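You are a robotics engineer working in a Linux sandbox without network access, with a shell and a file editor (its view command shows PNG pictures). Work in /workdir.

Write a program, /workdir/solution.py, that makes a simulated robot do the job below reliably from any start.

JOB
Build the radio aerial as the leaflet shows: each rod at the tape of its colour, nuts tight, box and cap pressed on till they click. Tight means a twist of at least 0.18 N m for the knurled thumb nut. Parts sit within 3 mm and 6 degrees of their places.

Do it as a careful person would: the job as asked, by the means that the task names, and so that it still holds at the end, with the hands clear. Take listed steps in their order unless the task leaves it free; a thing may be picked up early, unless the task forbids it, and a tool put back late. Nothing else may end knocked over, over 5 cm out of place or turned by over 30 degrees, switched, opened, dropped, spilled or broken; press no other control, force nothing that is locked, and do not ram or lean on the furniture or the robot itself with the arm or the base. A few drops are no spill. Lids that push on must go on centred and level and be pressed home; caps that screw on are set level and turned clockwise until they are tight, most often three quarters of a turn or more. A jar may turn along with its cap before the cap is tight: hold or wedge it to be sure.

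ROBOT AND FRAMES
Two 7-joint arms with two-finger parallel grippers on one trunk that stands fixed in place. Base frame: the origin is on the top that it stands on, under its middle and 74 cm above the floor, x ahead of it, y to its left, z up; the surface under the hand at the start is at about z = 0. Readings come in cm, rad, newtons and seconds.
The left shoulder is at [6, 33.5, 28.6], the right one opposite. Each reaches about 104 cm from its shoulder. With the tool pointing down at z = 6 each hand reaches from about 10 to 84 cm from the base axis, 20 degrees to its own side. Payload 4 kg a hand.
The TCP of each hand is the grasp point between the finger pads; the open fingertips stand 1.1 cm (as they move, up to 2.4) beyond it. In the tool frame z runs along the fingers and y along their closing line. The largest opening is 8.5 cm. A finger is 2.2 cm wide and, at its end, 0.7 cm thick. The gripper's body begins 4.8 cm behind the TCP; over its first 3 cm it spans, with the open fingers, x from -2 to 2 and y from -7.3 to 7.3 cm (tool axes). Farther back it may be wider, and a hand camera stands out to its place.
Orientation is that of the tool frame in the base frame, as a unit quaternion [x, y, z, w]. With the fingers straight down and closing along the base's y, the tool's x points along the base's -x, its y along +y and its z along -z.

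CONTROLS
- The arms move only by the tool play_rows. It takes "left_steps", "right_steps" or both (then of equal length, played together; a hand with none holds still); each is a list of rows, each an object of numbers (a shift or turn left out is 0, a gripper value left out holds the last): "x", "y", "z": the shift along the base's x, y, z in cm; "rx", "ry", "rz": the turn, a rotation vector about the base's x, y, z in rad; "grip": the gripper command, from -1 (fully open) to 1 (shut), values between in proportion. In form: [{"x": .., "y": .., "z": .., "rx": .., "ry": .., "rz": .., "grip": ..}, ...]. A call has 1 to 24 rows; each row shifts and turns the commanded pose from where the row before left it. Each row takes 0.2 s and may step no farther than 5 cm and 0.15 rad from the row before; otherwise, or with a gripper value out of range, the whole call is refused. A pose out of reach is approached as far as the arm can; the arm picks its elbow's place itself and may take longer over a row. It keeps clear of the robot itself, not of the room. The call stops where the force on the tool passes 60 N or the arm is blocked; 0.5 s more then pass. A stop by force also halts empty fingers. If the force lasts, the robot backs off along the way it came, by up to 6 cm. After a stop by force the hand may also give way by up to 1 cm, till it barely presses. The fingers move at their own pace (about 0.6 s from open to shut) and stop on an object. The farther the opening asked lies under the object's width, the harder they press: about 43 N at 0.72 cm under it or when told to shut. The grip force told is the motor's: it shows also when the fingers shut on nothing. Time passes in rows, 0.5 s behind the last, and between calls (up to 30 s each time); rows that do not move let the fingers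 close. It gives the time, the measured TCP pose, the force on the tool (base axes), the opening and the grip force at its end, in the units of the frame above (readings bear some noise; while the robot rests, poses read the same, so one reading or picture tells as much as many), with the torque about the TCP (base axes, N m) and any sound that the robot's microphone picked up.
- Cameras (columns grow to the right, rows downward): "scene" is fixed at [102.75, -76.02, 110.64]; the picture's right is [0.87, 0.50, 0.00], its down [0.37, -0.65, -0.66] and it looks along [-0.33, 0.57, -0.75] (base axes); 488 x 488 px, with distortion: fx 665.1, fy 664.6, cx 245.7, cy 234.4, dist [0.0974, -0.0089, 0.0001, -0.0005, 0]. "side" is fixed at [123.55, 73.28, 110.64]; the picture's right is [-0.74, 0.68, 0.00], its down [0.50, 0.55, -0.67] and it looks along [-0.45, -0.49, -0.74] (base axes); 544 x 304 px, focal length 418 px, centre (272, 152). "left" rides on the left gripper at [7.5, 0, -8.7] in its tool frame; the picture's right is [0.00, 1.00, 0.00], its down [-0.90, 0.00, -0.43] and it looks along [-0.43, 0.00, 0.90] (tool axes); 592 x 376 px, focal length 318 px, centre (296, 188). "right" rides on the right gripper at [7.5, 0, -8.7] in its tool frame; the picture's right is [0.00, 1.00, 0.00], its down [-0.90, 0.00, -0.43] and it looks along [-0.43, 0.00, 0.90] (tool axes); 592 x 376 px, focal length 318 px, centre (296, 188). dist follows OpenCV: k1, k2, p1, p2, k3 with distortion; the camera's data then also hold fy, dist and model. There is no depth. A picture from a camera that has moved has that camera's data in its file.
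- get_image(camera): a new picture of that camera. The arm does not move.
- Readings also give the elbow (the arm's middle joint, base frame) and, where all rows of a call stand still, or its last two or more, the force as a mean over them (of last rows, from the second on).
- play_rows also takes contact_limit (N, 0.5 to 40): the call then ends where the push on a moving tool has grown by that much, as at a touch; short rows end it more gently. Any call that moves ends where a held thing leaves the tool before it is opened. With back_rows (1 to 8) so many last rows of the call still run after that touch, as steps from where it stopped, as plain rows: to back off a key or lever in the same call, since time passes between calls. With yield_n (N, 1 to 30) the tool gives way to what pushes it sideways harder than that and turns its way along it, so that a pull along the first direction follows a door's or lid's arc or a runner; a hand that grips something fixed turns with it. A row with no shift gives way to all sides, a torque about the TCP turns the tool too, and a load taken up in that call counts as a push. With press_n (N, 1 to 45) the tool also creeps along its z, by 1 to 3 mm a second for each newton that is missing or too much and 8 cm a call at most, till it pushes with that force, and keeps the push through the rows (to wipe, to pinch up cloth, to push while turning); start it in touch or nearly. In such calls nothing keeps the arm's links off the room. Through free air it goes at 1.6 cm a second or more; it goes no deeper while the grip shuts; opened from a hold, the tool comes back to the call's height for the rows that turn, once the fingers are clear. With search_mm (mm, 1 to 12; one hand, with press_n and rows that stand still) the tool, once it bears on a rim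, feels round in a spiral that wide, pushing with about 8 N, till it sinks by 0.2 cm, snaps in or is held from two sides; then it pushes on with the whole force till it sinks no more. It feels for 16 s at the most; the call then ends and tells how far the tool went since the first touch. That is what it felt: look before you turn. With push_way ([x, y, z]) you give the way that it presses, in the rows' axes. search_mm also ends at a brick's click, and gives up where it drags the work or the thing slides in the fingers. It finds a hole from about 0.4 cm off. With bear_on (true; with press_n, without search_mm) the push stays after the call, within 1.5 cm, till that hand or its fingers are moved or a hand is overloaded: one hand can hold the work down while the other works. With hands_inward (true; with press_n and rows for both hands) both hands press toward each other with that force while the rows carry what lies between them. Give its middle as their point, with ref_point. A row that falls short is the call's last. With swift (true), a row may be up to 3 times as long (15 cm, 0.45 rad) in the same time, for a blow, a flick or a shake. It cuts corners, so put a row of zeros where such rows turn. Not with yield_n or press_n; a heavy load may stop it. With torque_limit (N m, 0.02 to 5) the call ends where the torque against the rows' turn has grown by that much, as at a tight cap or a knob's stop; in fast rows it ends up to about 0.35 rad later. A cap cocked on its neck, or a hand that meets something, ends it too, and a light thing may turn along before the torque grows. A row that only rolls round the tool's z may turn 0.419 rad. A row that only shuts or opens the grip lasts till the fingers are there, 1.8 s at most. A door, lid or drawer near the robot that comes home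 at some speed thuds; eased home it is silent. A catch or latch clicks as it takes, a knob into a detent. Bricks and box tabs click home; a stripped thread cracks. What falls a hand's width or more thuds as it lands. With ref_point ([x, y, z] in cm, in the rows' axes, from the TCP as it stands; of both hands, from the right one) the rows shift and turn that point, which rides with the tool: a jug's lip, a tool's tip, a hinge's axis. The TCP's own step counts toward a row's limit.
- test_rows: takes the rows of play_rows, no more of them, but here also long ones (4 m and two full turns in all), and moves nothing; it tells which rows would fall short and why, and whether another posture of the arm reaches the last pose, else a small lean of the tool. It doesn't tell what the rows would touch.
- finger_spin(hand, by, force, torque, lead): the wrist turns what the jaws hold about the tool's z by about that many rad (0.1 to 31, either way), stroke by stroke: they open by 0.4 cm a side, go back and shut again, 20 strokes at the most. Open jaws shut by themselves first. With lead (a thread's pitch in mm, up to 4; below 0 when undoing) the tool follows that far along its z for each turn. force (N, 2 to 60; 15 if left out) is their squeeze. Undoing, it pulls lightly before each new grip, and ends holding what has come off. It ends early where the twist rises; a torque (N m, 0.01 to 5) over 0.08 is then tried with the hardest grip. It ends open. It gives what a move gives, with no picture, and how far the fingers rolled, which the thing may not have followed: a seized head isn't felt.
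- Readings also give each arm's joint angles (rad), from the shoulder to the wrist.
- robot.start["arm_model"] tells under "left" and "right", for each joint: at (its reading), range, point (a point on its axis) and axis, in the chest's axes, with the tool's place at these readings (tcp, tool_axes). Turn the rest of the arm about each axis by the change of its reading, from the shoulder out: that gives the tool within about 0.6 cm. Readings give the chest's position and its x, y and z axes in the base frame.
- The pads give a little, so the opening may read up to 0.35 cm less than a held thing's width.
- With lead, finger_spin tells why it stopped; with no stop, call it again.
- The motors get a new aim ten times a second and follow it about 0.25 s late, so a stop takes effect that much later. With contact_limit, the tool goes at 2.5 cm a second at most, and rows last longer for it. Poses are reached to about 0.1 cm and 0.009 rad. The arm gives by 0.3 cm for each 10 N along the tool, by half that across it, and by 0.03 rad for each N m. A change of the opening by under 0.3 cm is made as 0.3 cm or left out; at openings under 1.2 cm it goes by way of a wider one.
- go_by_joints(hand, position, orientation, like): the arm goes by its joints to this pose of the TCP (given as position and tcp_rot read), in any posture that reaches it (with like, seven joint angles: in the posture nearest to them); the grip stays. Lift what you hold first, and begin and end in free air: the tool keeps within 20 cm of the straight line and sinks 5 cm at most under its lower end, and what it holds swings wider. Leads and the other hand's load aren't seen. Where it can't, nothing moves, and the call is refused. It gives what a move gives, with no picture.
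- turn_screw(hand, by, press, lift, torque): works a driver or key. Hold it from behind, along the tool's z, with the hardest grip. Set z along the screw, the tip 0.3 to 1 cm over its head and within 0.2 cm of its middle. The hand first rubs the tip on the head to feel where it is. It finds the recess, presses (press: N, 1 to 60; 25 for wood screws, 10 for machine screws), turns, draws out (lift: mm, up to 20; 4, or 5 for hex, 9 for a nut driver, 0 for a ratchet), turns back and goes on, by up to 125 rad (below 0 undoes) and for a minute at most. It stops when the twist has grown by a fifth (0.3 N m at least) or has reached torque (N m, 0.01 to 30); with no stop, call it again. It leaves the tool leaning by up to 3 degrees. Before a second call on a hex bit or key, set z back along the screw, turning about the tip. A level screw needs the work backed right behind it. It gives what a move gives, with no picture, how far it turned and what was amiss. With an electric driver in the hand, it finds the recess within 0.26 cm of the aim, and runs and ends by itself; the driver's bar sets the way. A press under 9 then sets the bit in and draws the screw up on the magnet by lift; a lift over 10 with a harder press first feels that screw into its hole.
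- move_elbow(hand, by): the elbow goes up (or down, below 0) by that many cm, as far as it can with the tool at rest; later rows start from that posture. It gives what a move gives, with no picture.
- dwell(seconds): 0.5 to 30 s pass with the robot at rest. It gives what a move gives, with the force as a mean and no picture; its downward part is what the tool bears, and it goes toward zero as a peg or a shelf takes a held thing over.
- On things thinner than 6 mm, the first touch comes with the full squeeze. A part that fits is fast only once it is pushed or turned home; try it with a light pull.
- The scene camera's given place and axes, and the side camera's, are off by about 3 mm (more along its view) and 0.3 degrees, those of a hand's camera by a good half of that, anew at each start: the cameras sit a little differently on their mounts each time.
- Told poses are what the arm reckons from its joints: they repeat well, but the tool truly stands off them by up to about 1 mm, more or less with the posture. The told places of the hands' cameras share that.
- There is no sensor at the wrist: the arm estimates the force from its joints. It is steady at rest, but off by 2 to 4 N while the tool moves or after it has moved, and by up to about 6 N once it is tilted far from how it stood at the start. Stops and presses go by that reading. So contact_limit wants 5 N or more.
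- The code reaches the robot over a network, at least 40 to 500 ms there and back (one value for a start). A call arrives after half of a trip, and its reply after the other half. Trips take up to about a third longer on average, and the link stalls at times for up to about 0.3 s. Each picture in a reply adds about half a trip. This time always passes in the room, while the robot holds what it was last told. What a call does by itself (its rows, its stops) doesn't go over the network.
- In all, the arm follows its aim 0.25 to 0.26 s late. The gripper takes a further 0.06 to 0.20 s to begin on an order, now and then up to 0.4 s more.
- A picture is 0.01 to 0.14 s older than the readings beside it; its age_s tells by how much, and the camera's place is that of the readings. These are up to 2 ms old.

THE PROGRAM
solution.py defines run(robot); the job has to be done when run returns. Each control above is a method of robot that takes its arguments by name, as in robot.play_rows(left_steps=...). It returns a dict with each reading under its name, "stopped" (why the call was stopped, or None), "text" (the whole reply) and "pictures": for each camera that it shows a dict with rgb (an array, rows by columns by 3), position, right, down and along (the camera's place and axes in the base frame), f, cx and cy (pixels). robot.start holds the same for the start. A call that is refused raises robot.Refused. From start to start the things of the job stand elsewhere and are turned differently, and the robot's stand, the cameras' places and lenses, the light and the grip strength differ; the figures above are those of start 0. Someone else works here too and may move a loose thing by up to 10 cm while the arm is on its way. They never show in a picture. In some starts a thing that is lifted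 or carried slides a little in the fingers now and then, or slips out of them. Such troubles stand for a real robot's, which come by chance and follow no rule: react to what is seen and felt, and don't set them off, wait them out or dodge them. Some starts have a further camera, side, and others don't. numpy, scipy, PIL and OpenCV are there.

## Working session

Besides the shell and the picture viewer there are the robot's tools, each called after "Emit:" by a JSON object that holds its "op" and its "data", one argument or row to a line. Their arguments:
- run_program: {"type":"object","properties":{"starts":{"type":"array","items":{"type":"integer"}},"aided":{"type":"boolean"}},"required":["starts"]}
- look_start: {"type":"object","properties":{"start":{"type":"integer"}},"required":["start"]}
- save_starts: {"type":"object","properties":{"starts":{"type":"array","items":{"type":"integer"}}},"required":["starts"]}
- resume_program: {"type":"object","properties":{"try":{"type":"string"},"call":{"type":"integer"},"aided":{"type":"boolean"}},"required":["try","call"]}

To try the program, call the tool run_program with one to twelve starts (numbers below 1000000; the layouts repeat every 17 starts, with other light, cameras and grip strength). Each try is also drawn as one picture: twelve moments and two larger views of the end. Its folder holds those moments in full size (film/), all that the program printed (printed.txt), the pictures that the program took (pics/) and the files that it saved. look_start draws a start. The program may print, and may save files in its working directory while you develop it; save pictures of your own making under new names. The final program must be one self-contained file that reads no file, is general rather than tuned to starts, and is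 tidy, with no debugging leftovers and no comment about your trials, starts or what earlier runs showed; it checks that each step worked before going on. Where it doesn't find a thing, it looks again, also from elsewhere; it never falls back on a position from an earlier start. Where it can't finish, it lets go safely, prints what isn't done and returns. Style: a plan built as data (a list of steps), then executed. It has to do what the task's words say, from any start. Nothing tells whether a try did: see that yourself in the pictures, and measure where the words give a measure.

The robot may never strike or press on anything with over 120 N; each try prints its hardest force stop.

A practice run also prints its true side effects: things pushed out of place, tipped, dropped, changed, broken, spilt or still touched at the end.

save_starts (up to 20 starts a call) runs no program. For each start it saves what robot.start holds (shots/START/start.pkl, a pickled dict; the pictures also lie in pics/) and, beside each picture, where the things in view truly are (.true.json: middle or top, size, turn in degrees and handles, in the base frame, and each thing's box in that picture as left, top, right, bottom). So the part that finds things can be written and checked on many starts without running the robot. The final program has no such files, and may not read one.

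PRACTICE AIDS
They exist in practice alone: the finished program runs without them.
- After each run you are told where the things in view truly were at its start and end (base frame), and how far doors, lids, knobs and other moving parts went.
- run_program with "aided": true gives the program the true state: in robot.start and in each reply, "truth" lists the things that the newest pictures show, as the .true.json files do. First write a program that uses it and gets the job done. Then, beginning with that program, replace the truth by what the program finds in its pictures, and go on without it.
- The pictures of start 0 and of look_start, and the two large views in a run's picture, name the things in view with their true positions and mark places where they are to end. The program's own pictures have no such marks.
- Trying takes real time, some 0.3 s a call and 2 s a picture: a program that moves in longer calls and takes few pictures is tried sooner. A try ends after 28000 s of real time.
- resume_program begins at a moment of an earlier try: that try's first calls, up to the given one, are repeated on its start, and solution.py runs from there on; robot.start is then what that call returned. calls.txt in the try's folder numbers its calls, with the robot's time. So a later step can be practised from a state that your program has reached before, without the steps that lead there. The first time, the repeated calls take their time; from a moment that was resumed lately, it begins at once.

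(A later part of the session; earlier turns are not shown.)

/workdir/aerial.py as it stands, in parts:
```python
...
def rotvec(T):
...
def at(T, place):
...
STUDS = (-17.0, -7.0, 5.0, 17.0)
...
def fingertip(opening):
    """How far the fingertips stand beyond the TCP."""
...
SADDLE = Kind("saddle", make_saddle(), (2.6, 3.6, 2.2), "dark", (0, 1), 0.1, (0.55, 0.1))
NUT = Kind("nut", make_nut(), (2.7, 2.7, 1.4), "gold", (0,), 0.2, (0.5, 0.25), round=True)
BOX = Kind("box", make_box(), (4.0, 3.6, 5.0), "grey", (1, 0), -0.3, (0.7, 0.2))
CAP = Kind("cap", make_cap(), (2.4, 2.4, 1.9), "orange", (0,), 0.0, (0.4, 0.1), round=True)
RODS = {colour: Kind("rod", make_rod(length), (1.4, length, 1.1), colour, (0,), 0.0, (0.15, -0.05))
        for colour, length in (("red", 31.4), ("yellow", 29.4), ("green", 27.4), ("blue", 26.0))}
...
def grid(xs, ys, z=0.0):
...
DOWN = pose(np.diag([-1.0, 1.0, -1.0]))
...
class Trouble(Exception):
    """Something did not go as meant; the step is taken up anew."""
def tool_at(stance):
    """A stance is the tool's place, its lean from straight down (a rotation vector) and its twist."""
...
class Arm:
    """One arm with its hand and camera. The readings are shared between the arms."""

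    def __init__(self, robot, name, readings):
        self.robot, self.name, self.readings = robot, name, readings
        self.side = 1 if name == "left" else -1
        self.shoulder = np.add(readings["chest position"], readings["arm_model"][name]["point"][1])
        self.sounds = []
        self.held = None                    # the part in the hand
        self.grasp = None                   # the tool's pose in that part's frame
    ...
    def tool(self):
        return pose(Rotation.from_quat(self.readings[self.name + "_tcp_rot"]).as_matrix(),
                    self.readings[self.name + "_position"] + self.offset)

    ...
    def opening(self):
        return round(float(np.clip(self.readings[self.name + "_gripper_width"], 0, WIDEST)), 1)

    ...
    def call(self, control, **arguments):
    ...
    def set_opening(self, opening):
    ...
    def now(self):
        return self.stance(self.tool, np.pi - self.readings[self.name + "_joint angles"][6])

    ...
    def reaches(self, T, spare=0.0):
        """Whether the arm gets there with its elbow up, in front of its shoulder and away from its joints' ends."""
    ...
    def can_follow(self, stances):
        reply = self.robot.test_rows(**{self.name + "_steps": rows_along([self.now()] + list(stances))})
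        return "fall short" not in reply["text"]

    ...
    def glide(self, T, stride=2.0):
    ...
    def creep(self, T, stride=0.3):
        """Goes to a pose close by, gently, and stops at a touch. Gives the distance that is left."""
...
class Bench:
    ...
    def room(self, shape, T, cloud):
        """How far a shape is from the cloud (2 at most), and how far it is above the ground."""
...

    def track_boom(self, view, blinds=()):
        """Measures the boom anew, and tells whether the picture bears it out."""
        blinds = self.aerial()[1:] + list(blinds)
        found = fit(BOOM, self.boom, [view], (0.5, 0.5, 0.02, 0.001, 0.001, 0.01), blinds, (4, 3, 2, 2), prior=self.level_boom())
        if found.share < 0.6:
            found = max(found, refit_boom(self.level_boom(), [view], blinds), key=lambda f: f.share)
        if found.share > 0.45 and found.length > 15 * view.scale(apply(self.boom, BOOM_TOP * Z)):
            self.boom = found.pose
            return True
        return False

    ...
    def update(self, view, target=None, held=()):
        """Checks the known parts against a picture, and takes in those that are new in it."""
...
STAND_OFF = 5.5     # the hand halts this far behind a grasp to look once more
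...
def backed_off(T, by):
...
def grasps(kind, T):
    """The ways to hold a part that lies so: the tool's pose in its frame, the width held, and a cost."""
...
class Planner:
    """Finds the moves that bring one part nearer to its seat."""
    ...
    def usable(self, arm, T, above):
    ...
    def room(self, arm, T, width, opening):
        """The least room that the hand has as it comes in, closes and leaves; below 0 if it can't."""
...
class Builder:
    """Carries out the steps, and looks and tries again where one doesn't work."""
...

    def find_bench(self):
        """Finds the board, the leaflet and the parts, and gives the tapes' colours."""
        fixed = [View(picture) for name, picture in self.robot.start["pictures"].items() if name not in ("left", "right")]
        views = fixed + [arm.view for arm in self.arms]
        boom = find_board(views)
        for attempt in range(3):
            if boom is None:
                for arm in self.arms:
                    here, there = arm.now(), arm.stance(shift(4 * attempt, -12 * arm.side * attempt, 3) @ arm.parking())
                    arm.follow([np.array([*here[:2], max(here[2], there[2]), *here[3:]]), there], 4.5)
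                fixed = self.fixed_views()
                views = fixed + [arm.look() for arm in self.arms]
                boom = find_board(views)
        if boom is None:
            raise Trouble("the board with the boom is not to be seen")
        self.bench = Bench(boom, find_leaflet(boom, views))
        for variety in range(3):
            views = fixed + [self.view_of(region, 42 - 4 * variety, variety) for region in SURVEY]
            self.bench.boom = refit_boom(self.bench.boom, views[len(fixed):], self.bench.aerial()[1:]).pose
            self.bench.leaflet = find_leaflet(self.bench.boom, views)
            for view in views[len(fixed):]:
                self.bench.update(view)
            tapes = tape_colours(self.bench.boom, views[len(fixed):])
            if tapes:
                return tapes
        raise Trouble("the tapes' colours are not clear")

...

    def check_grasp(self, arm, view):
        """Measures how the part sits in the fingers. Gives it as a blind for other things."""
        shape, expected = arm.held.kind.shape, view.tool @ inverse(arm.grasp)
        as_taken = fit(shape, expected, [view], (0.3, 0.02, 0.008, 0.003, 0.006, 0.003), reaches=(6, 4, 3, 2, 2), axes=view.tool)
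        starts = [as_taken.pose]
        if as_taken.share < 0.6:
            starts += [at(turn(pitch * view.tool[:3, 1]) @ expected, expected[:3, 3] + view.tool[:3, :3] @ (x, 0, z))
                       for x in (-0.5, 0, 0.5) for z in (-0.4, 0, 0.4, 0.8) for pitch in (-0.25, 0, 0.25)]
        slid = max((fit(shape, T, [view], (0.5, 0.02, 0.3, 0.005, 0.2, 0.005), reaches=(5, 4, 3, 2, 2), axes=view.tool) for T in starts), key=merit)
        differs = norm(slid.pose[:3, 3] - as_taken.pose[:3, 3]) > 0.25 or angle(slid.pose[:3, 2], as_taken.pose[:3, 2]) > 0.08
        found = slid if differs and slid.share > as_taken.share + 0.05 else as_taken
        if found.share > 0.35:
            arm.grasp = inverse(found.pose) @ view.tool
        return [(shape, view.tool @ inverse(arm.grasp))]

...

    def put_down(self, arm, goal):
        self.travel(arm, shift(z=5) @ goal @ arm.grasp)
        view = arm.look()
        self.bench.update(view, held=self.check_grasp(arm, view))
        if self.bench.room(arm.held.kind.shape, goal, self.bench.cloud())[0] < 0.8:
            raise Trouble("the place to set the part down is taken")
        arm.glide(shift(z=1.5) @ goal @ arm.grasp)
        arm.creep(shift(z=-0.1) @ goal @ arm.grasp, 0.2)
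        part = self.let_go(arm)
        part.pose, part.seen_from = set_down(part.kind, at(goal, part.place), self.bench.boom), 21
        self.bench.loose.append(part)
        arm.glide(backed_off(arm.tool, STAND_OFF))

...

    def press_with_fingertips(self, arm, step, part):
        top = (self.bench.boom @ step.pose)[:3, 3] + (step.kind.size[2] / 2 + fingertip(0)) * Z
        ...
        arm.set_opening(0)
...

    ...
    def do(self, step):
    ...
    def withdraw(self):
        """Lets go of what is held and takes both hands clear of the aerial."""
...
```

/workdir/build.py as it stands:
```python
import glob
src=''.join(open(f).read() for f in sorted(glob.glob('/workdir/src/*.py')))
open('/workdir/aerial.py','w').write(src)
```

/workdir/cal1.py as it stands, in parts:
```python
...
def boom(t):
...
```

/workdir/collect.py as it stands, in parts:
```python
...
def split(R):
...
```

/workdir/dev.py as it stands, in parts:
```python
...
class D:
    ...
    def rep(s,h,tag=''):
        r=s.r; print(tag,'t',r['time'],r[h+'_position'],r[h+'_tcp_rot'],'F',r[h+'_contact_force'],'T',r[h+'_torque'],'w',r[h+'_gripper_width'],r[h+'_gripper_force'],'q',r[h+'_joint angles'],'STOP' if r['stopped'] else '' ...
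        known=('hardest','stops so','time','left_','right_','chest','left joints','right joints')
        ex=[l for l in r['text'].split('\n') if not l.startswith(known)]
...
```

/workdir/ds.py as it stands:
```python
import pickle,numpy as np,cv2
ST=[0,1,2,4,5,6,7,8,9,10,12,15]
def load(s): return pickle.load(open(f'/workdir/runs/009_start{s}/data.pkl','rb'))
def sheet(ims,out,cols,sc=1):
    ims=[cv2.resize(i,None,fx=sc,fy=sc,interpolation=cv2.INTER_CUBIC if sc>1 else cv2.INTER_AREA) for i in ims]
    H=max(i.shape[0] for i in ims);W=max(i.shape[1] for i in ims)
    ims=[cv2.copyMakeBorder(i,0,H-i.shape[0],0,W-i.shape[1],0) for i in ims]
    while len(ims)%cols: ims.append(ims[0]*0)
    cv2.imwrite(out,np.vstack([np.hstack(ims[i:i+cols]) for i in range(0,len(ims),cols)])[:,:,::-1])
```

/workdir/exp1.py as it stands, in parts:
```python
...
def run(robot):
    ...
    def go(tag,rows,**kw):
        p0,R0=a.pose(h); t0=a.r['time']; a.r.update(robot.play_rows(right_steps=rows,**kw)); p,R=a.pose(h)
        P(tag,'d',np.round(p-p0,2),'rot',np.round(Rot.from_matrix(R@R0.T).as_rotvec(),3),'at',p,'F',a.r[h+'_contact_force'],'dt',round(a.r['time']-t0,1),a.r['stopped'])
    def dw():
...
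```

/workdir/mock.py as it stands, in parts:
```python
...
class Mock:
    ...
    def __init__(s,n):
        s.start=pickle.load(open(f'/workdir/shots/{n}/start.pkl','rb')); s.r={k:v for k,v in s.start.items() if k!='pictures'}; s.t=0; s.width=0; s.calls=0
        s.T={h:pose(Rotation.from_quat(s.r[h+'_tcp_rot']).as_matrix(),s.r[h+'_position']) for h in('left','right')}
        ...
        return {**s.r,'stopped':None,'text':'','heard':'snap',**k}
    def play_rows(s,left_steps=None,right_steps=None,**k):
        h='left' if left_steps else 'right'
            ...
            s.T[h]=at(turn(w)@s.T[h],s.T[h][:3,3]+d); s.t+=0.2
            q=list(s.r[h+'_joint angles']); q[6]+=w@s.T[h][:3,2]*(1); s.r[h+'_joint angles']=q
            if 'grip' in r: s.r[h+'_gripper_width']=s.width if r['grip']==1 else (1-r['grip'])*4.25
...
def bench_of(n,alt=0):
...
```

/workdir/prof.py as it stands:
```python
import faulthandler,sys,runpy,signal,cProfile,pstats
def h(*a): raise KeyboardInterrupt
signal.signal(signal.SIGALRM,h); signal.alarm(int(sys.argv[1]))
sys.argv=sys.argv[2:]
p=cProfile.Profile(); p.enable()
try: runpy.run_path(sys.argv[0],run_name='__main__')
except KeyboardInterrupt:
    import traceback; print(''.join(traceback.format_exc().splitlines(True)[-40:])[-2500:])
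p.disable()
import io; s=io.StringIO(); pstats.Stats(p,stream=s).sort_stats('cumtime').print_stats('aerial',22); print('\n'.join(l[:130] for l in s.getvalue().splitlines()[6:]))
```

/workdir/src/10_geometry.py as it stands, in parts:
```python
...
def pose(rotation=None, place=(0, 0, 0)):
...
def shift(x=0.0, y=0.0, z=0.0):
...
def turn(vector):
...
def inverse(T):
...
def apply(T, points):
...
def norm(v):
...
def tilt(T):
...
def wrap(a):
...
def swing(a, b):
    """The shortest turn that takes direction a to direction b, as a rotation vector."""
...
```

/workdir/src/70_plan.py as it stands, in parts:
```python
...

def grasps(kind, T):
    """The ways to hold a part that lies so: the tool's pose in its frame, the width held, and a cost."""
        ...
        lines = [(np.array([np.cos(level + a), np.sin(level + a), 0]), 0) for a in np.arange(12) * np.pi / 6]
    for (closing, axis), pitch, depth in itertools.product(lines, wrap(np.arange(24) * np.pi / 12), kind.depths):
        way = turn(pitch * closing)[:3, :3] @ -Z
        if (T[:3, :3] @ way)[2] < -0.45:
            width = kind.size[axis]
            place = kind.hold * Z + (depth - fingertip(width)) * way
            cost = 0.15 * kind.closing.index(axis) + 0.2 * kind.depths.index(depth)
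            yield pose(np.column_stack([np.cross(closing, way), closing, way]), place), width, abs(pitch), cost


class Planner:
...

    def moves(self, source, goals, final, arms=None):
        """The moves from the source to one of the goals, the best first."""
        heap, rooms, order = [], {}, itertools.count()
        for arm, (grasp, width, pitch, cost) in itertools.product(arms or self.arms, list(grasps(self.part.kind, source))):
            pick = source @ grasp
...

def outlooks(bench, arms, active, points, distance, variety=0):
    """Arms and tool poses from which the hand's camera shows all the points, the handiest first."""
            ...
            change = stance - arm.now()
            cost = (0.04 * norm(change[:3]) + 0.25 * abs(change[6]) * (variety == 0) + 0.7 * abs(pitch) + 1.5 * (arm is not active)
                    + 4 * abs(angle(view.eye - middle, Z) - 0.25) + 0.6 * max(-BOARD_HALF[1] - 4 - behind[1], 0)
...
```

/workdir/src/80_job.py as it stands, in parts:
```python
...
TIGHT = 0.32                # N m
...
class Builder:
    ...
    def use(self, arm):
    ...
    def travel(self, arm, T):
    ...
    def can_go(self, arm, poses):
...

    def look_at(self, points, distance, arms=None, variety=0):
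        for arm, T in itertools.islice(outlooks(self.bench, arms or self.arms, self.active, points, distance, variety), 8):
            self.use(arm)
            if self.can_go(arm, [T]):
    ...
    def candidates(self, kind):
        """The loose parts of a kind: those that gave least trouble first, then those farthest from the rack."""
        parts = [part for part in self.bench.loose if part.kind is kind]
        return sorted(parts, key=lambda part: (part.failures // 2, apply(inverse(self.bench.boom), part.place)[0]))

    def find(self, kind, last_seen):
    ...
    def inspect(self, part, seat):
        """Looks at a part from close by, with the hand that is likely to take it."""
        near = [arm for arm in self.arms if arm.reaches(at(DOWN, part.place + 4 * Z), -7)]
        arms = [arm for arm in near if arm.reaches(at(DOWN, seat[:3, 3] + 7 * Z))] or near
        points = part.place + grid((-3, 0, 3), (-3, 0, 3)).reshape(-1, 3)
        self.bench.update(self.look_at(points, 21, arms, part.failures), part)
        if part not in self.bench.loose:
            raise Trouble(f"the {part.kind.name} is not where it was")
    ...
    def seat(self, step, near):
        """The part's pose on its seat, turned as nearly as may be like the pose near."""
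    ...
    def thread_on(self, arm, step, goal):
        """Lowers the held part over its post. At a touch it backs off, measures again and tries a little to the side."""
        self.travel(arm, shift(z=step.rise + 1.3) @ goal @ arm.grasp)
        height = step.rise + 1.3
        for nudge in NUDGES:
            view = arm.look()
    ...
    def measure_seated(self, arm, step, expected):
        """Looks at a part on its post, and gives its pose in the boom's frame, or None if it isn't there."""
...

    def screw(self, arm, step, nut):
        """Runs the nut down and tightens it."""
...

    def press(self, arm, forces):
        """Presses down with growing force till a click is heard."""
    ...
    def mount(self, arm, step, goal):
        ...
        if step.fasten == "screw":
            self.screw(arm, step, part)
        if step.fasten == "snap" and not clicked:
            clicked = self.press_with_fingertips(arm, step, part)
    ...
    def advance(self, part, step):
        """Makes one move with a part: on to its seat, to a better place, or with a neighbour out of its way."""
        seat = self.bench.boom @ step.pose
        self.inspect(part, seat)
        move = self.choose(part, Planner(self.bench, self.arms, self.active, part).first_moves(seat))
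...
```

```bash
cd /workdir && python3 - <<'E'
p='src/80_job.py'
s=open(p).read()
s=s.replace("""        seat = self.bench.boom @ step.pose
        self.inspect(part, seat)""","""        seat = shift(z=step.short) @ self.bench.boom @ step.pose
        self.inspect(part, seat)""")
s=s.replace("self.travel(arm, shift(z=step.rise + 1.3) @ goal @ arm.grasp)\n        height = step.rise + 1.3","height = step.rise + 1.3\n        self.travel(arm, shift(z=height) @ self.seat(step, goal) @ arm.grasp)")
open(p,'w').write(s)
E
python3 build.py; python3 prof.py 100 mock.py 0 0 | cut -c1-900 | head -50
```

```text
  File "<frozen runpy>", line 98, in _run_module_code
  File "<frozen runpy>", line 88, in _run_code
  File "mock.py", line 87, in <module>
    try: b.do(step)
         ~~~~^^^^^^
  File "/workdir/aerial.py", line 1642, in do
    self.advance(part, step)
    ~~~~~~~~~~~~^^^^^^^^^^^^
  File "/workdir/aerial.py", line 1615, in advance
    self.mount(move.arm, step, move.goal)
    ~~~~~~~~~~^^^^^^^^^^^^^^^^^^^^^^^^^^^
  File "/workdir/aerial.py", line 1582, in mount
    self.thread_on(arm, step, goal)
    ~~~~~~~~~~~~~~^^^^^^^^^^^^^^^^^
  File "/workdir/aerial.py", line 1506, in thread_on
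    self.travel(arm, shift(z=height) @ self.seat(step, goal) @ arm.grasp)
    ~~~~~~~~~~~^^^^^^^^^^^^^^^^^^^^^^^^^^^^^^^^^^^^^^^^^^^^^^^^^^^^^^^^^^
  File "/workdir/aerial.py", line 1338, in travel
    way = clear_way(self.bench, arm, arm.stance(T))
  File "/workdir/aerial.py", line 1259, in clear_way
    if all(is_clear(stance) for a, b in zip([start] + way, way) for stance in stances_between(a, b, 1.5)):
       ~~~^^^^^^^^^^^^^^^^^^^^^^^^^^^^^^^^^^^^^^^^^^^^^^^^^^^^^^^^^^^^^^^^^^^^^^^^^^^^^^^^^^^^^^^^^^^^^^^
  File "/workdir/aerial.py", line 1259, in <genexpr>
    if all(is_clear(stance) for a, b in zip([start] + way, way) for stance in stances_between(a, b, 1.5)):
           ~~~~~~~~^^^^^^^^
  File "/workdir/aerial.py", line 1256, in is_clear
    return arm.reaches(tool_at(stance), -0.8) and (room(stance) >= need).all()
                                                   ~~~~^^^^^^^^
  File "/workdir/aerial.py", line 1243, in room
    T = tool_at(stance)
  File "/workdir/aerial.py", line 817, in tool_at
    return at(turn(stance[3:6]) @ turn(stance[6] * Z) @ DOWN, stance[:3])
                                  ~~~~^^^^^^^^^^^^^^^
  File "/workdir/aerial.py", line 34, in turn
    return pose(cv2.Rodrigues(np.asarray(vector, float))[0])
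                ~~~~~~~~~~~~~^^^^^^^^^^^^^^^^^^^^^^^^^^^
  File "/workdir/prof.py", line 2, in h
    def h(*a): raise KeyboardInterrupt
               ^^^^^^^^^^^^^^^^^^^^^^^
KeyboardInterrupt

   ncalls  tottime  percall  cumtime  percall filename:lineno(function)
       13    0.000    0.000   98.274    7.560 /workdir/aerial.py:1633(do)
       13    0.000    0.000   98.269    7.559 /workdir/aerial.py:1599(advance)
       83    0.002    0.000   91.336    1.100 /workdir/aerial.py:1238(clear_way)
   114641    0.071    0.000   91.106    0.001 /workdir/aerial.py:1259(<genexpr>)
   114512    1.083    0.000   91.011    0.001 /workdir/aerial.py:1252(is_clear)
       52    0.005    0.000   80.009    1.539 /workdir/aerial.py:1337(travel)
   114678    0.301    0.000   79.755    0.001 /workdir/aerial.py:1242(room)
   173584   21.327    0.000   76.115    0.000 /workdir/aerial.py:1002(room)
```

```bash
cd /workdir && sed -i 's/q\[6\]+=w@s.T\[h\]\[:3,2\]\*(1)/q[6]+=w@s.T[h][:3,2]*(1 if h=="left" else -1)/' mock.py && (timeout 500 python3 mock.py 0 0 2 4 6 8 10 12 14 16 > m0.txt 2>&1 & timeout 500 python3 mock.py 0 1 3 5 7 9 11 13 15 > m1.txt 2>&1; wait); cat m0.txt m1.txt | cut -c1-700
```

```text
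0 cpu 6 robot 482 calls 258  |S r(17/0) |S r |S r(15/15) |S l |R l(15/0) |R l(15/0) |R l(15/0) |R l(15/0) |N r |N r |N r |N l |B r |C r
2 cpu 6 robot 531 calls 284  |S l |S l |S l |S l*(13/30) l |R l(15/0) |R l(15/0) |R l(15/0) |R l(15/0) |N r |N r |N l |N l(15/15) |B l*(45/45) l |C r(15/15)
4 cpu 7 robot 597 calls 313  |S r(17/0) |S r |S r*(2/30) r |S r* l |R l(15/0) |R l(15/0) |R l(15/0) |R l(15/0) |N r |N r |N r |N l(15/15) |B r*(45/45) [there is no clear way for the right hand] r*(45/45) r |C r
6 cpu 7 robot 502 calls 270  |S l |S l |S l |S l |R l(15/0) |R l(15/0) |R l(15/0) |R l(15/0) |N r |N r |N l(18/0) |N l |B r*(30/60) r |C r
8 cpu 6 robot 517 calls 273  |S r(15/15) |S r |S l |S l |R l(15/0) |R l(15/0) |R l(15/0) |R l(15/0) |N r |N r |N l(15/15) |N l |B r*(45/45) l |C r(15/15)
10 cpu 41 robot 573 calls 292  |S r*(30/60) r |S r |S r |S l |R l(15/0) |R l(15/0) |R l(15/0) |R l(15/0) |N [no hand can take the nut] [no hand can take the nut] r |N r |N r |N [no hand can take the nut] [no hand can take the nut] [no hand can take the nut] [no hand can take the nut] [no hand can take the nut] [no hand can take the nut] [no hand can take the nut] [no hand can take the nut] [no hand can take the nut] [no hand can take the nut] [no hand can take the nut] FAIL no hand can take the nut |B r*(60/30) r |C r
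12 cpu 9 robot 564 calls 298  |S l |S l |S l |S l(15/15) |R l(15/0) |R l(15/0) |R l(15/0) |R l(15/0) |N r |N r |N r |N l |B r*(1/15) l*(45/45) l |C l*(45/45) l
14 cpu 53 robot 520 calls 259  |S r |S r |S l |S [no hand can take the saddle] [no hand can take the saddle] [no hand can take the saddle] [no hand can take the saddle] [no hand can take the saddle] [no hand can take the saddle] [no hand can take the saddle] [no hand can take the saddle] [no hand can take the saddle] [no hand can take the saddle] [no hand can take the saddle] FAIL no hand can take the saddle |R l(15/0) |R l(15/0) |R l(15/0) |R l(15/0) |N r |N r |N l(15/15) |N l |B l(15/15) |C r(15/15)
While withdrawing: there is no clear way for the right hand.
16 cpu 8 robot 426 calls 225  |S r |S r |S r |S l |R l(15/0) |R l(15/0) |R l(15/0) |R l(15/0) |N r |N r |N r |N r(15/15) |B [no hand gets a view of the place] [no hand gets a view of the place] [no hand gets a view of the place] [no hand gets a view of the place] [no hand gets a view of the place] [no hand gets a view of the place] [no hand gets a view of the place] [no hand gets a view of the place] [no hand gets a view of the place] [no hand gets a view of the place] [no hand gets a view of the place] FAIL no hand gets a view of the place |C [no hand gets a view of the place] [no hand gets a view of the place] [no hand gets a view of the place] [no hand gets a view of the place] [no hand g
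1 cpu 8 robot 599 calls 303  |S r |S l(17/0) |S r |S l |R l*(33/30) l |R l(21/15) |R l*(33/30) l |R l(21/15) |N r |N l |N l |N l(15/15) |B l*(45/45) l |C l(15/15)
3 cpu 5 robot 466 calls 256  |S r |S r |S r |S r |R l(15/0) |R l(15/0) |R l(15/0) |R l(15/0) |N r |N r |N r |N r |B r |C r
5 cpu 6 robot 514 calls 272  |S r |S r |S r |S r |R l(15/0) |R l(15/0) |R l(15/0) |R l(15/0) |N r |N r |N l |N r |B r*(45/45) r |C r
7 cpu 7 robot 590 calls 304  |S l(15/15) |S r |S r |S r(15/15) |R l*(33/30) l |R l(21/15) |R l*(33/30) l |R l(21/15) |N r |N r |N r |N l |B l*(45/45) l |C r
9 cpu 5 robot 527 calls 283  |S r |S r |S l |S l*(9/30) l |R l(15/0) |R l(15/0) |R l(15/0) |R l(15/0) |N l |N l |N l |N l(15/15) |B l*(45/45) l |C l(15/15)
11 cpu 5 robot 489 calls 258  |S l |S r |S r(15/15) |S l(15/15) |R l(15/0) |R l(15/0) |R l(15/0) |R l(15/0) |N r |N r |N r |N l |B r |C r
13 cpu 5 robot 480 calls 259  |S r |S r |S l |S l(15/15) |R l(15/0) |R l(15/0) |R l(15/0) |R l(15/0) |N r |N r |N l |N l(15/15) |B r |C r
While withdrawing: there is no clear way for the right hand.
15 cpu 9 robot 472 calls 251  |S l |S r*(14/30) r |S r*(22/30) r |S l |R l(15/0) |R l(15/0) |R l(15/0) |R l(15/0) |N r |N r |N r |N r(15/15) |B [no hand gets a view of the place] [no hand gets a view of the place] [no hand gets a view of the place] [no hand gets a view of the place] [no hand gets a view of the place] [no hand gets a view of the place] [no hand gets a view of the place] [no hand gets a view of the place] [no hand gets a view of the place] [no hand gets a view of the place] [no hand gets a view of the place] FAIL no hand gets a view of the place |C [no hand gets a view of the place] [no hand gets a view of the place] [no hand gets a view of the place] [no hand gets a view of t
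```

```bash
cd /workdir && cat > dbg1.py <<'E'
from mock import *
for n in (10,14):
    b=bench_of(n); robot=Mock(n); B=Builder(robot); B.bench=b
    print(n,'boom',b.boom[:3,3],'leaflet',b.leaflet[:3,3],apply(inverse(b.boom),b.leaflet[:3,3]))
    for p in b.loose:
        if p.kind.name=='rod': continue
        pl=Planner(b,B.arms,B.arms[0],p)
        g=list(grasps(p.kind,p.pose)); us=[(a,G,w) for a in B.arms for G,w,_,_ in g if pl.usable(a,p.pose@G,backed_off(p.pose@G,STAND_OFF))]
        ok=[(a,G,w) for a,G,w in us if pl.room(a,p.pose@G,w,w+1.0)>=0]
        print('  ',p.kind.name,p.place,apply(inverse(b.boom),p.place),f'tilt {np.degrees(tilt(p.pose)):.0f}',len(g),len(us),len(ok))
E
python3 dbg1.py; python3 - <<'E'
import sys; sys.path.insert(0,'/workdir')
from ds import *
import glob
ims=[cv2.imread(glob.glob(f'/workdir/shots/{n}/pics/*scene.png')[0])[:,:,::-1] for n in (10,14)]
sheet(ims,'/workdir/view/a.png',2,1.6)
E
```

```text
10 boom [58.  8.  0.] leaflet [38.3 16.9  0. ] [ 8.9 19.7  0. ]
   box [ 50.2 -34.5   2.7] [-42.5   7.8   2.7] tilt 90 36 42 36
   nut [ 75.  -27.4   0.9] [-35.4 -17.    0.9] tilt 18 208 70 0
   nut [ 63.6 -23.1   1.6] [-31.1  -5.6   1.6] tilt 0 216 188 43
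   nut [ 59.  -24.3   1.6] [-32.3  -1.    1.6] tilt 0 216 224 49
   nut [ 44.6 -21.8   1.6] [-29.8  13.4   1.6] tilt 0 216 276 76
   saddle [ 53.4 -15.    2. ] [-23.    4.6   2. ] tilt 0 72 96 39
   saddle [ 76.3 -16.1   1.3] [-24.1 -18.3   1.3] tilt 90 36 28 12
   saddle [52.9  5.4  2. ] [-2.6  5.1  2. ] tilt 0 72 100 52
   saddle [50.5 11.3  2. ] [3.3 7.5 2. ] tilt 0 72 98 44
   cap [ 61.3 -34.2   1.8] [-42.2  -3.3   1.8] tilt 0 216 178 85
14 boom [58. 18.  0.] leaflet [38.7 23.8  0. ] [ 5.8 19.3  0. ]
   box [ 53.  -21.5   3.4] [-39.5   5.    3.4] tilt 0 72 88 80
   nut [ 73.3 -18.8   1.6] [-36.8 -15.3   1.6] tilt 0 216 144 35
   nut [ 59.3 -14.8   1.6] [-32.8  -1.3   1.6] tilt 0 216 222 53
   nut [ 54.5 -15.5   1.6] [-33.5   3.5   1.6] tilt 0 216 264 73
   nut [46.4 -2.9  1.6] [-20.9  11.6   1.6] tilt 0 216 306 87
   saddle [59.6 -6.8  2. ] [-24.8  -1.6   2. ] tilt 0 72 94 50
   saddle [ 58.5 -22.2   2. ] [-40.2  -0.5   2. ] tilt 0 72 74 27
   saddle [62.7 -1.7  2. ] [-19.7  -4.7   2. ] tilt 0 72 78 8
   saddle [ 43.2 -20.3   2. ] [-38.3  14.8   2. ] tilt 0 72 90 52
   cap [ 64.9 -24.6   1.8] [-42.6  -6.9   1.8] tilt 0 216 180 84
```

View /workdir/view/a.png

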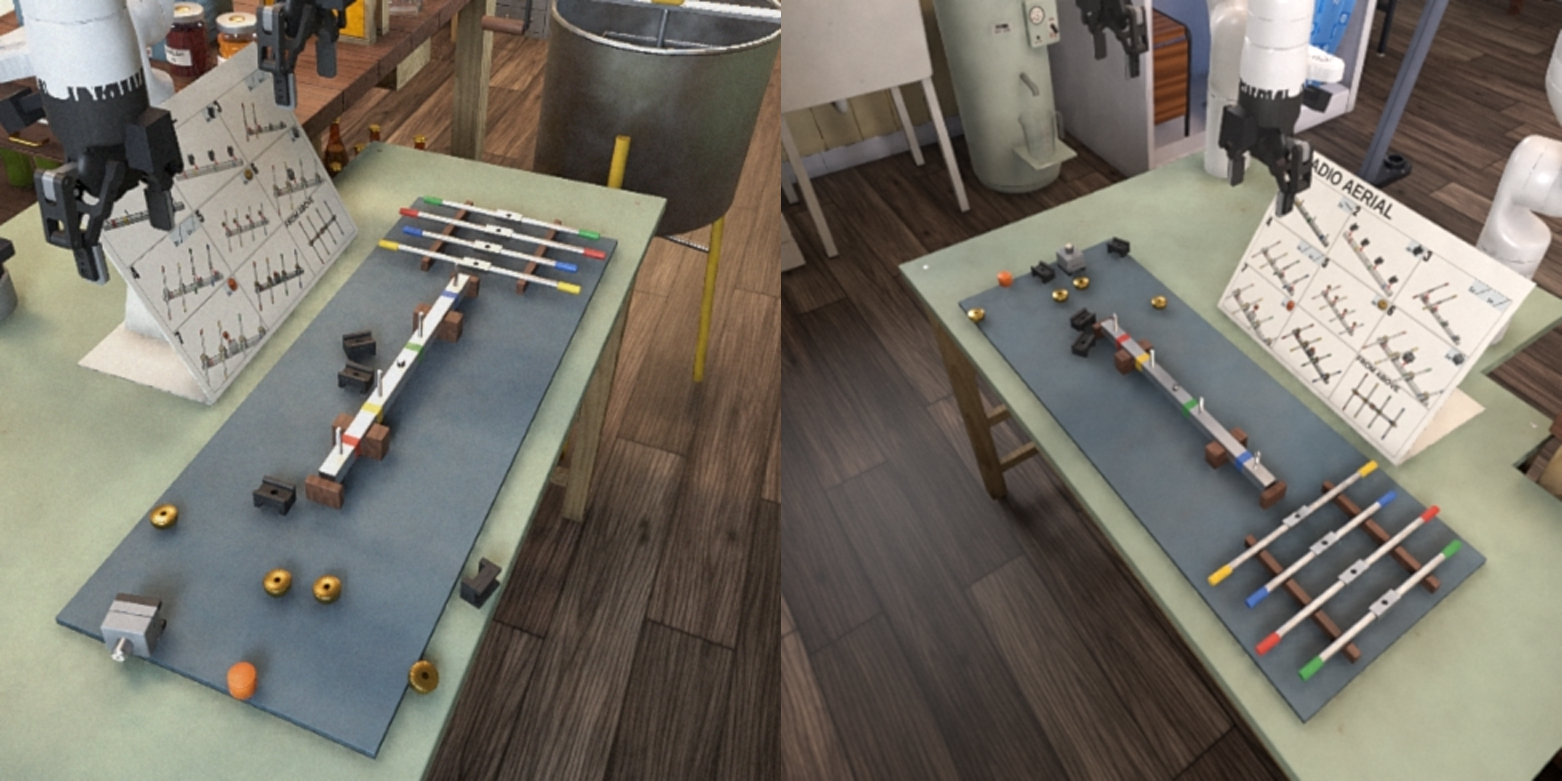

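```bash
cd /workdir && python3 - <<'E'
def sub(p,a,b,n=1):
    p='src/'+p; s=open(p).read(); assert s.count(a)>=1,(p,a); open(p,'w').write(s.replace(a,b) if n==0 else s.replace(a,b,n))
sub('70_plan.py','''    for (closing, axis), pitch, depth in itertools.product(lines, wrap(np.arange(24) * np.pi / 12), kind.depths):
        way = turn(pitch * closing)[:3, :3] @ -Z
        if (T[:3, :3] @ way)[2] < -0.45:
            width = kind.size[axis]
            place = kind.hold * Z + (depth - fingertip(width)) * way
            cost = 0.15 * kind.closing.index(axis) + 0.2 * kind.depths.index(depth)
            yield pose(np.column_stack([np.cross(closing, way), closing, way]), place), width, abs(pitch), cost
''','''    for (closing, axis), pitch in itertools.product(lines, wrap(np.arange(24) * np.pi / 12)):
        way = turn(pitch * closing)[:3, :3] @ -Z
        if (T[:3, :3] @ way)[2] < -0.45:
            width, across = kind.size[axis], np.cross(closing, way)
            for depth, aside in itertools.product(kind.depths, (0, -0.55, 0.55) if off_centre else (0,)):
                place = kind.hold * Z + (depth - fingertip(width)) * way + aside * across
                cost = 0.15 * kind.closing.index(axis) + 0.2 * kind.depths.index(depth) + abs(aside)
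                yield pose(np.column_stack([across, closing, way]), place), width, abs(pitch), cost
''')
sub('70_plan.py','def grasps(kind, T):','def grasps(kind, T, off_centre):')
sub('70_plan.py','''    def moves(self, source, goals, final, arms=None):''','''    def moves(self, source, goals, final):''')
sub('70_plan.py','''        for arm, (grasp, width, pitch, cost) in itertools.product(arms or self.arms, list(grasps(self.part.kind, source))):''',
'''        off_centre = source is self.part.pose and not final
        for arm, (grasp, width, pitch, cost) in itertools.product(self.arms, list(grasps(self.part.kind, source, off_centre))):''')
sub('70_plan.py','''        return arm.reaches(tool_at(stance), -0.8) and (room(stance) >= need).all()''',
'''        return (arm.reaches(tool_at(stance), -0.8) or norm(stance[:2] - start[:2]) < 5) and (room(stance) >= need).all()''')
sub('80_job.py','''        """The loose parts of a kind: those that gave least trouble first, then those farthest from the rack."""
        parts = [part for part in self.bench.loose if part.kind is kind]
        return sorted(parts, key=lambda part: (part.failures // 2, apply(inverse(self.bench.boom), part.place)[0]))
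''','''        """The loose parts of a kind: least troublesome first, then those that the aerial will hem in, then by the way to the rack."""
        def order(part):
            x, y, _ = apply(inverse(self.bench.boom), part.place)
            return part.failures // 2, min(np.hypot(x - u, y) for u in STUDS) > 7, x
        return sorted((part for part in self.bench.loose if part.kind is kind), key=order)
''')
sub('80_job.py','''    def look_at(self, points, distance, arms=None, variety=0):
        for arm, T in itertools.islice(outlooks(self.bench, arms or self.arms, self.active, points, distance, variety), 8):
''','''    def look_at(self, points, distance, liked=None, variety=0):
        for arm, T in itertools.islice(outlooks(self.bench, self.arms, liked or self.active, points, distance, variety), 12):
''')
sub('80_job.py','''        near = [arm for arm in self.arms if arm.reaches(at(DOWN, part.place + 4 * Z), -7)]
        arms = [arm for arm in near if arm.reaches(at(DOWN, seat[:3, 3] + 7 * Z))] or near
        points = part.place + grid((-3, 0, 3), (-3, 0, 3)).reshape(-1, 3)
        self.bench.update(self.look_at(points, 21, arms, part.failures), part)
''','''        liked = max(self.arms, key=lambda arm: (arm.reaches(at(DOWN, part.place + 4 * Z), -7), arm.reaches(at(DOWN, seat[:3, 3] + 7 * Z)),
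                                                arm is self.active))
        points = part.place + grid((-3, 0, 3), (-3, 0, 3)).reshape(-1, 3)
        self.bench.update(self.look_at(points, 21, liked, part.failures), part)
''')
sub('70_plan.py','def outlooks(bench, arms, active,','def outlooks(bench, arms, liked,')
sub('70_plan.py','1.5 * (arm is not active)','1.5 * (arm is not liked)')
s=open('src/80_job.py').read()
a=s.index('    def screw(self'); b=s.index('    def press(self')
s=s[:a]+'''    def go_over(self, place, opening):
        """Brings a hand, pointing straight down, to this place. Gives the arm."""
        for arm in sorted(self.arms, key=lambda arm: arm is not self.active):
            stances = [arm.stance(at(turn(a * Z) @ DOWN, place)) for a in np.arange(12) * np.pi / 6]
            middle = np.mean([stance[6] for stance in stances])
            for stance in sorted(stances, key=lambda stance: abs(stance[6] - arm.now()[6])):
                T = tool_at(stance)
                if abs(stance[6] - middle) < 1.7 and arm.reaches(T):
                    self.use(arm)
                    arm.set_opening(opening)
                    if self.can_go(arm, [T]):
                        self.travel(arm, T)
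                        return arm
        raise Trouble("no hand gets over the place")

    def screw(self, step, nut):
        """Runs the nut down and tightens it. Gives the arm that did it."""
        grip = (NUT.hold - NUT.depths[0] + fingertip(NUT.size[0])) * Z
        for _ in range(3):
            arm = self.go_over(nut.place + grip + 4.5 * Z, 4.0)
            local = self.measure_seated(arm, step, nut.pose)
            if local is None:
                break
            nut.pose = self.bench.boom @ shift(step.seat[0], 0, local[2, 3])
            T = at(turn(swing(arm.tool[:3, 2], -Z)) @ arm.tool, nut.place + grip)
            for level in (1.5, 0.4, 0):
                arm.creep(shift(z=level) @ T, 0.4)
            for _ in range(5):
                stopped = arm.call("finger_spin", hand=arm.name, by=31.0, torque=TIGHT, lead=1.0)
                if stopped:
                    break
            arm.set_opening(4.0)
            arm.glide(shift(z=4.5) @ arm.tool)
            local = self.measure_seated(arm, step, nut.pose)
            if stopped and "twist" in stopped and local is not None and local[2, 3] < step.seat[1] + 0.22:
                return arm
        raise Trouble("the nut does not tighten")

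'''+s[b:]
s=s.replace("            self.screw(arm, step, part)\n","            arm = self.screw(step, part)\n")
open('src/80_job.py','w').write(s)
E
python3 build.py; (timeout 500 python3 mock.py 0 10 12 14 16 4 > m0.txt 2>&1 & timeout 500 python3 mock.py 0 1 7 13 15 2 > m1.txt 2>&1; wait); cat m0.txt m1.txt | cut -c1-500
```

```text
10 cpu 9 robot 564 calls 299  |S l |S r*(30/60) l |S l |S l |R l(15/0) |R l(15/0) |R l(15/0) |R l(15/0) |N r*(12/30) r |N r |N r |N l |B r*(60/30) r |C r
12 cpu 9 robot 568 calls 299  |S l |S l |S l |S l(15/15) |R l(15/0) |R l(15/0) |R l(15/0) |R l(15/0) |N r |N r |N r |N l |B r*(1/15) l*(45/45) l |C l*(45/45) l
14 cpu 6 robot 492 calls 259  |S l |S r |S l |S l |R l(15/0) |R l(15/0) |R l(15/0) |R l(15/0) |N r |N r |N r(15/15) |N l |B l(15/15) |C r(15/15)
16 cpu 6 robot 492 calls 262  |S r |S r |S r |S l |R l(15/0) |R l(15/0) |R l(15/0) |R l(15/0) |N r |N r |N r |N r(15/15) |B r |C r
4 cpu 8 robot 599 calls 314  |S r(17/0) |S r |S r*(2/30) r |S r* l |R l(15/0) |R l(15/0) |R l(15/0) |R l(15/0) |N r |N r |N r |N l(15/15) |B r*(45/45) [there is no clear way for the right hand] r*(45/45) r |C r
1 cpu 10 robot 609 calls 309  |S r |S l(17/0) |S r |S l |R l*(33/30) l |R l(21/15) |R l*(33/30) l |R l(21/15) |N r |N l |N l |N l(15/15) |B l*(45/45) l |C l(15/15)
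7 cpu 8 robot 589 calls 307  |S l |S l(15/15) |S r |S r(15/15) |R l*(33/30) l |R l(21/15) |R l*(33/30) l |R l(21/15) |N r |N r |N r |N l |B l*(45/45) l |C r
13 cpu 6 robot 483 calls 261  |S r |S r |S l |S l(15/15) |R l(15/0) |R l(15/0) |R l(15/0) |R l(15/0) |N r |N r |N l |N l(15/15) |B r |C r
15 cpu 6 robot 533 calls 284  |S l |S r*(14/30) r |S r*(22/30) r |S l |R l(15/0) |R l(15/0) |R l(15/0) |R l(15/0) |N r |N r |N r |N l(15/15) |B r |C r
2 cpu 7 robot 532 calls 285  |S l |S l |S l |S l*(13/30) l |R l(15/0) |R l(15/0) |R l(15/0) |R l(15/0) |N r |N r |N l |N l(15/15) |B l*(45/45) l |C r(15/15)
```

```bash
cd /workdir && head -c 900 runs/006_start0/calls.txt; echo; grep -c . runs/010_start0/calls.txt; grep -n test_rows runs/*/calls.txt | head -3 | cut -c1-200; ls runs/006_start0/pics | head -12; cat runs/006_start0/pics/0*_left.json | head -c 900; nproc; free -m
```

```text
1 1.7 s play_rows
2 4.5 s play_rows
3 5.8 s play_rows
4 7.2 s play_rows
5 8.9 s play_rows
6 11.7 s play_rows
7 12.0 s get_image
8 13.2 s play_rows
9 17.8 s play_rows
10 19.0 s play_rows
11 20.0 s play_rows
12 24.2 s play_rows
13 25.5 s play_rows
14 26.5 s play_rows
15 28.4 s play_rows
16 29.5 s play_rows
17 30.5 s play_rows
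18 32.4 s play_rows
19 33.5 s play_rows
20 34.5 s play_rows
21 38.9 s play_rows
22 40.2 s play_rows
23 41.2 s play_rows
24 45.5 s play_rows
25 46.8 s play_rows
26 47.8 s play_rows
27 49.5 s play_rows
28 61.4 s play_rows
29 61.7 s get_image
30 63.1 s play_rows
31 64.4 s play_rows
32 64.7 s get_image
33 67.0 s play_rows
34 69.1 s play_rows
35 69.4 s get_image
36 70.6 s play_rows
37 72.0 s play_rows
38 72.3 s get_image
39 73.7 s play_rows
40 75.5 s play_rows
41 79.3 s play_rows
42 79.6 s get_image
43 80.8 s play_rows
44 82.7 s play_rows
45 83.7 s play_rows
46 84.8 s play
60
runs/007_start0/calls.txt:2:2 3.0 s test_rows
runs/007_start0/calls.txt:3:3 3.3 s test_rows
runs/010_start0/calls.txt:57:57 76.3 s test_rows
000_left.json
000_left.png
000_right.json
000_right.png
000_scene.json
000_scene.png
000_side.json
000_side.png
009_right.json
009_right.png
038_right.json
038_right.png
{"position": [36.29, 13.91, 40.89], "right": [0.0022, 1.0, 0.0001], "down": [0.9023, -0.002, 0.4311], "along": [0.4311, -0.0008, -0.9023], "f": 317.9, "cx": 296.0, "cy": 188.0, "age_s": 0.047}{"position": [50.46, 39.25, 22.44], "right": [-0.0014, 0.9666, 0.256], "down": [0.9033, -0.1086, 0.4151], "along": [0.4291, 0.2318, -0.873], "f": 317.9, "cx": 296.0, "cy": 188.0, "age_s": 0.046}{"position": [50.32, 40.19, 13.1], "right": [0.0046, 0.9657, 0.2596], "down": [0.8999, -0.1172, 0.42], "along": [0.436, 0.2316, -0.8696], "f": 317.9, "cx": 296.0, "cy": 188.0, "age_s": 0.018}{"position": [50.55, -9.0, 21.69], "right": [0.0058, 1.0, -0.0039], "down": [0.9023, -0.0036, 0.4311], "along": [0.4311, -0.0059, -0.9023], "f": 317.9, "cx": 296.0, "cy": 188.0, "age_s": 0.02}{"position": [50.32, -9.54, 16.8], "right": [-0.0044, 0.9999, 0.0102], "down": [0.9018, -0.0005, 0.4321], "along": [0.432, 0.0111, 2
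               total        used        free      shared  buff/cache   available
Mem:            3984         338        3426          13         438        3645
Swap:              0           0           0
```

```bash
cd /workdir && cat > devlog.py <<'E'
"""Development wrapper: logs what the program does, saves its state, and restores it for resumed tries."""
import os,sys,time,pickle,io,traceback,json
import numpy as np, cv2
cv2.setNumThreads(1)
import aerial as A
from aerial import *
np.set_printoptions(precision=2,suppress=True,linewidth=200)
KINDS={'saddle':SADDLE,'nut':NUT,'box':BOX,'cap':CAP,**RODS}
KN={id(v):k for k,v in KINDS.items()}
class P(pickle.Pickler):
    def persistent_id(s,o):
        if isinstance(o,Kind): return KN[id(o)]
class U(pickle.Unpickler):
    def persistent_load(s,k): return KINDS[k]
def dump(o,f): P(open(f,'wb')).dump(o)
def undump(f): return U(open(f,'rb')).load()
G=type('G',(),{})(); G.n=0; G.t=0; G.truth=[]; G.log=None; G.b=None; G.plan=None; G.pic=None
def log(*a):
    if G.log: print(f'{G.n:4d} {G.t:6.1f}',*a,file=G.log,flush=True)
class Proxy:
    def __init__(s,r): s.r=r; s.start=r.start; s.Refused=r.Refused
    def __getattr__(s,name):
        def f(**k):
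            G.n+=1
            try: rep=getattr(s.r,name)(**k)
            except s.Refused as e: log('   REFUSED',name,e); raise
            G.t=rep.get('time',G.t)
            if name=='get_image':
                G.truth=rep.get('truth',[]); G.pic=(k['camera'],rep['pictures'][k['camera']])
                if G.b and G.b.bench: save(f'st/{G.n:04d}_look.pkl',G.pic)
            elif name=='test_rows':
                if 'fall short' in rep['text']: log('   . test_rows',rep['text'][:250].replace('\n',' '))
            else:
                h=k.get('hand') or ('left' if 'left_steps' in k else 'right'); rows=k.get(h+'_steps',[])
                o={a:b for a,b in k.items() if 'steps' not in a and a!='hand'}
                log('   .',name[:6],h[0],len(rows),o or '','p',np.array(rep[h+'_position']),'F',rep[h+'_contact_force'],'w',rep[h+'_gripper_width'],'q7',rep[h+'_joint angles'][6],('STOP '+rep['stopped']) if rep['stopped'] else '',('HEARD '+str(rep['heard'])) if rep.get('heard') else '')
                if name=='finger_spin': log('   .',[l for l in rep['text'].split('\n') if not l.startswith(('hardest','stops so','time','left','right','chest'))])
            return rep
        return f
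def save(f,pic=None,**k):
    b=G.b
    if pic: pic=(pic[0],{**pic[1],'rgb':cv2.imencode('.png',np.asarray(pic[1]['rgb']))[1]})
    dump(dict(bench=b.bench,plan=G.plan,n=G.n,active=b.active.name,pic=pic,truth=G.truth,readings={k:v for k,v in b.arms[0].readings.items() if k!='pictures'},
              arms=[{k:v for k,v in vars(a).items() if k not in('robot','readings','view')} for a in b.arms],**k),f)
def desc(kind,T):
    s=f'{KN[id(kind)]} {T[:3,3]} yaw {np.degrees(np.arctan2(T[1,0],T[0,0])):.0f} tilt {np.degrees(tilt(T)):.0f}'
    c=[t for t in G.truth if (KN[id(kind)]+'-' if kind.name=='rod' else kind.name) in t['name']]
    if c:
        t=min(c,key=lambda t:norm(t['centre']-T[:3,3])); s+=f"  (err {T[:3,3]-t['centre']} true yaw {t['yaw']} tilt {t['tilt']})"
    return s
def bdesc(T):
    s=f'boom {T[:3,3]} yaw {np.degrees(np.arctan2(T[1,0],T[0,0])):.2f}'
    for t in G.truth:
        if 'boom' in t['name']: s+=f" true {t['centre']} {t['yaw']} {t['tilt']}"
    return s
def wrap_(cls,name,before=None,after=None):
    if not hasattr(cls,name): return
    f=getattr(cls,name)
    def g(*a,**k):
        if before: before(*a,**k)
        r=f(*a,**k)
        if after: after(r,*a,**k)
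        return r
    setattr(cls,name,g)
def tinit(s,m):
    Exception.__init__(s,m); fr=sys._getframe(1); log('TROUBLE',m,'@',fr.f_code.co_name,'<',fr.f_back.f_code.co_name,'<',fr.f_back.f_back.f_code.co_name)
Trouble.__init__=tinit
old={}
def upd0(s,*a,**k): old.clear(); old.update({p:p.pose for p in s.loose})
def upd1(r,s,*a,**k):
    for p in old:
        if p not in s.loose: log('  - gone',desc(p.kind,p.pose))
    for p in s.loose:
        if p not in old: log('  + new',desc(p.kind,p.pose))
        elif norm(p.place-old[p][:3,3])>0.5 or norm(rotvec(p.pose@inverse(old[p])))>0.3: log('  ~ moved',desc(p.kind,p.pose))
def pick0(s,part,m):
    log('pick',m.arm.name,'final' if m.final else f'to {m.goal[:3,3]}',desc(part.kind,part.pose),f'lean {np.degrees(tilt(part.pose@m.grasp@DOWN)):.0f}/{np.degrees(tilt(m.goal@m.grasp@DOWN)):.0f} open {m.opening:.1f} width {m.width}')
def grasp0(s,arm,view): G.g=arm.grasp
def grasp1(r,s,arm,view):
    d=inverse(arm.grasp)@G.g; log('  grasp moved',(inverse(arm.grasp)-inverse(G.g))[:3,3],np.degrees(rotvec(inverse(arm.grasp)@G.g)),desc(arm.held.kind,view.tool@inverse(arm.grasp)))
def do0(s,step):
    log('==== STEP',step.name,f'cpu {time.process_time():.0f}'); save(f'st/{G.n:04d}_step.pkl',step=G.plan.index(step))
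def install():
    wrap_(Bench,'update',upd0,upd1)
    wrap_(Bench,'refit',None,lambda r,s,part,view,col,thorough: thorough and log('  refit',desc(part.kind,r.pose) if r else f'{part.kind.name} None',f'share {r.share:.2f}' if r else ''))
    wrap_(Bench,'track_boom',None,lambda r,s,*a,**k: log('  track',r,bdesc(s.boom)))
    wrap_(Builder,'pick',pick0)
    wrap_(Builder,'check_grasp',grasp0,grasp1)
    wrap_(Builder,'measure_seated',None,lambda r,s,arm,step,e: log('  seated',None if r is None else f'local {r[:3,3]} '+desc(step.kind,s.bench.boom@r)))
    wrap_(Builder,'find_bench',None,lambda r,s: log('bench',r,bdesc(s.bench.boom),'leaflet',s.bench.leaflet[:3,3]))
    wrap_(Builder,'do',do0)
    for n in('recover','put_down','thread_on','screw','press_with_fingertips','withdraw','view_of'): wrap_(Builder,n,lambda *a,n=n,**k: log(' >',n))
    mp=A.make_plan
    def make_plan(t): G.plan=mp(t); return G.plan if G.upto is None else G.plan[:G.upto]
    A.make_plan=make_plan
    init=Builder.__init__
    def binit(s,robot): init(s,robot); G.b=s; log('calibration',[a.camera_error[:3,3] for a in s.arms])
    Builder.__init__=binit
def run(robot,resume=None,upto=None,then=None):
    os.makedirs('st',exist_ok=True); G.log=open('log.txt','w'); G.upto=upto; install(); robot=Proxy(robot)
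    try:
        if resume is None: A.run(robot)
        else:
            st=undump(resume); G.n=st['n']; G.plan=st['plan']; n=resume.split('_start')[1].split('/')[0]
            now=robot.start; robot.start=pickle.load(open(os.path.dirname(resume)+'/start.pkl','rb')); pickle.dump(robot.start,open('st/start.pkl','wb'))
            b=Builder(robot); b.bench=st['bench']; b.arms[0].readings.update(st['readings'])
            for a,v in zip(b.arms,st['arms']): vars(a).update(v)
            b.active=[a for a in b.arms if a.name==st['active']][0]
            if then: then(b,st)
            else:
                for step in G.plan[st['step']:upto]: b.do(step)
                b.withdraw()
    except BaseException:
        log('CRASH',traceback.format_exc()); print(traceback.format_exc()[-600:])
    finally:
        if resume is None: pickle.dump(robot.start,open('st/start.pkl','wb'))
        log('END',f'cpu {time.process_time():.0f}')
E
cat > solution.py <<'E'
import os, sys
os.environ["OMP_NUM_THREADS"] = os.environ["OPENBLAS_NUM_THREADS"] = "1"
sys.path.insert(0, "/workdir")
import devlog
def run(robot):
    devlog.run(robot, upto=5)
E
python3 -c "import solution"
```

```text
(no output)
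```

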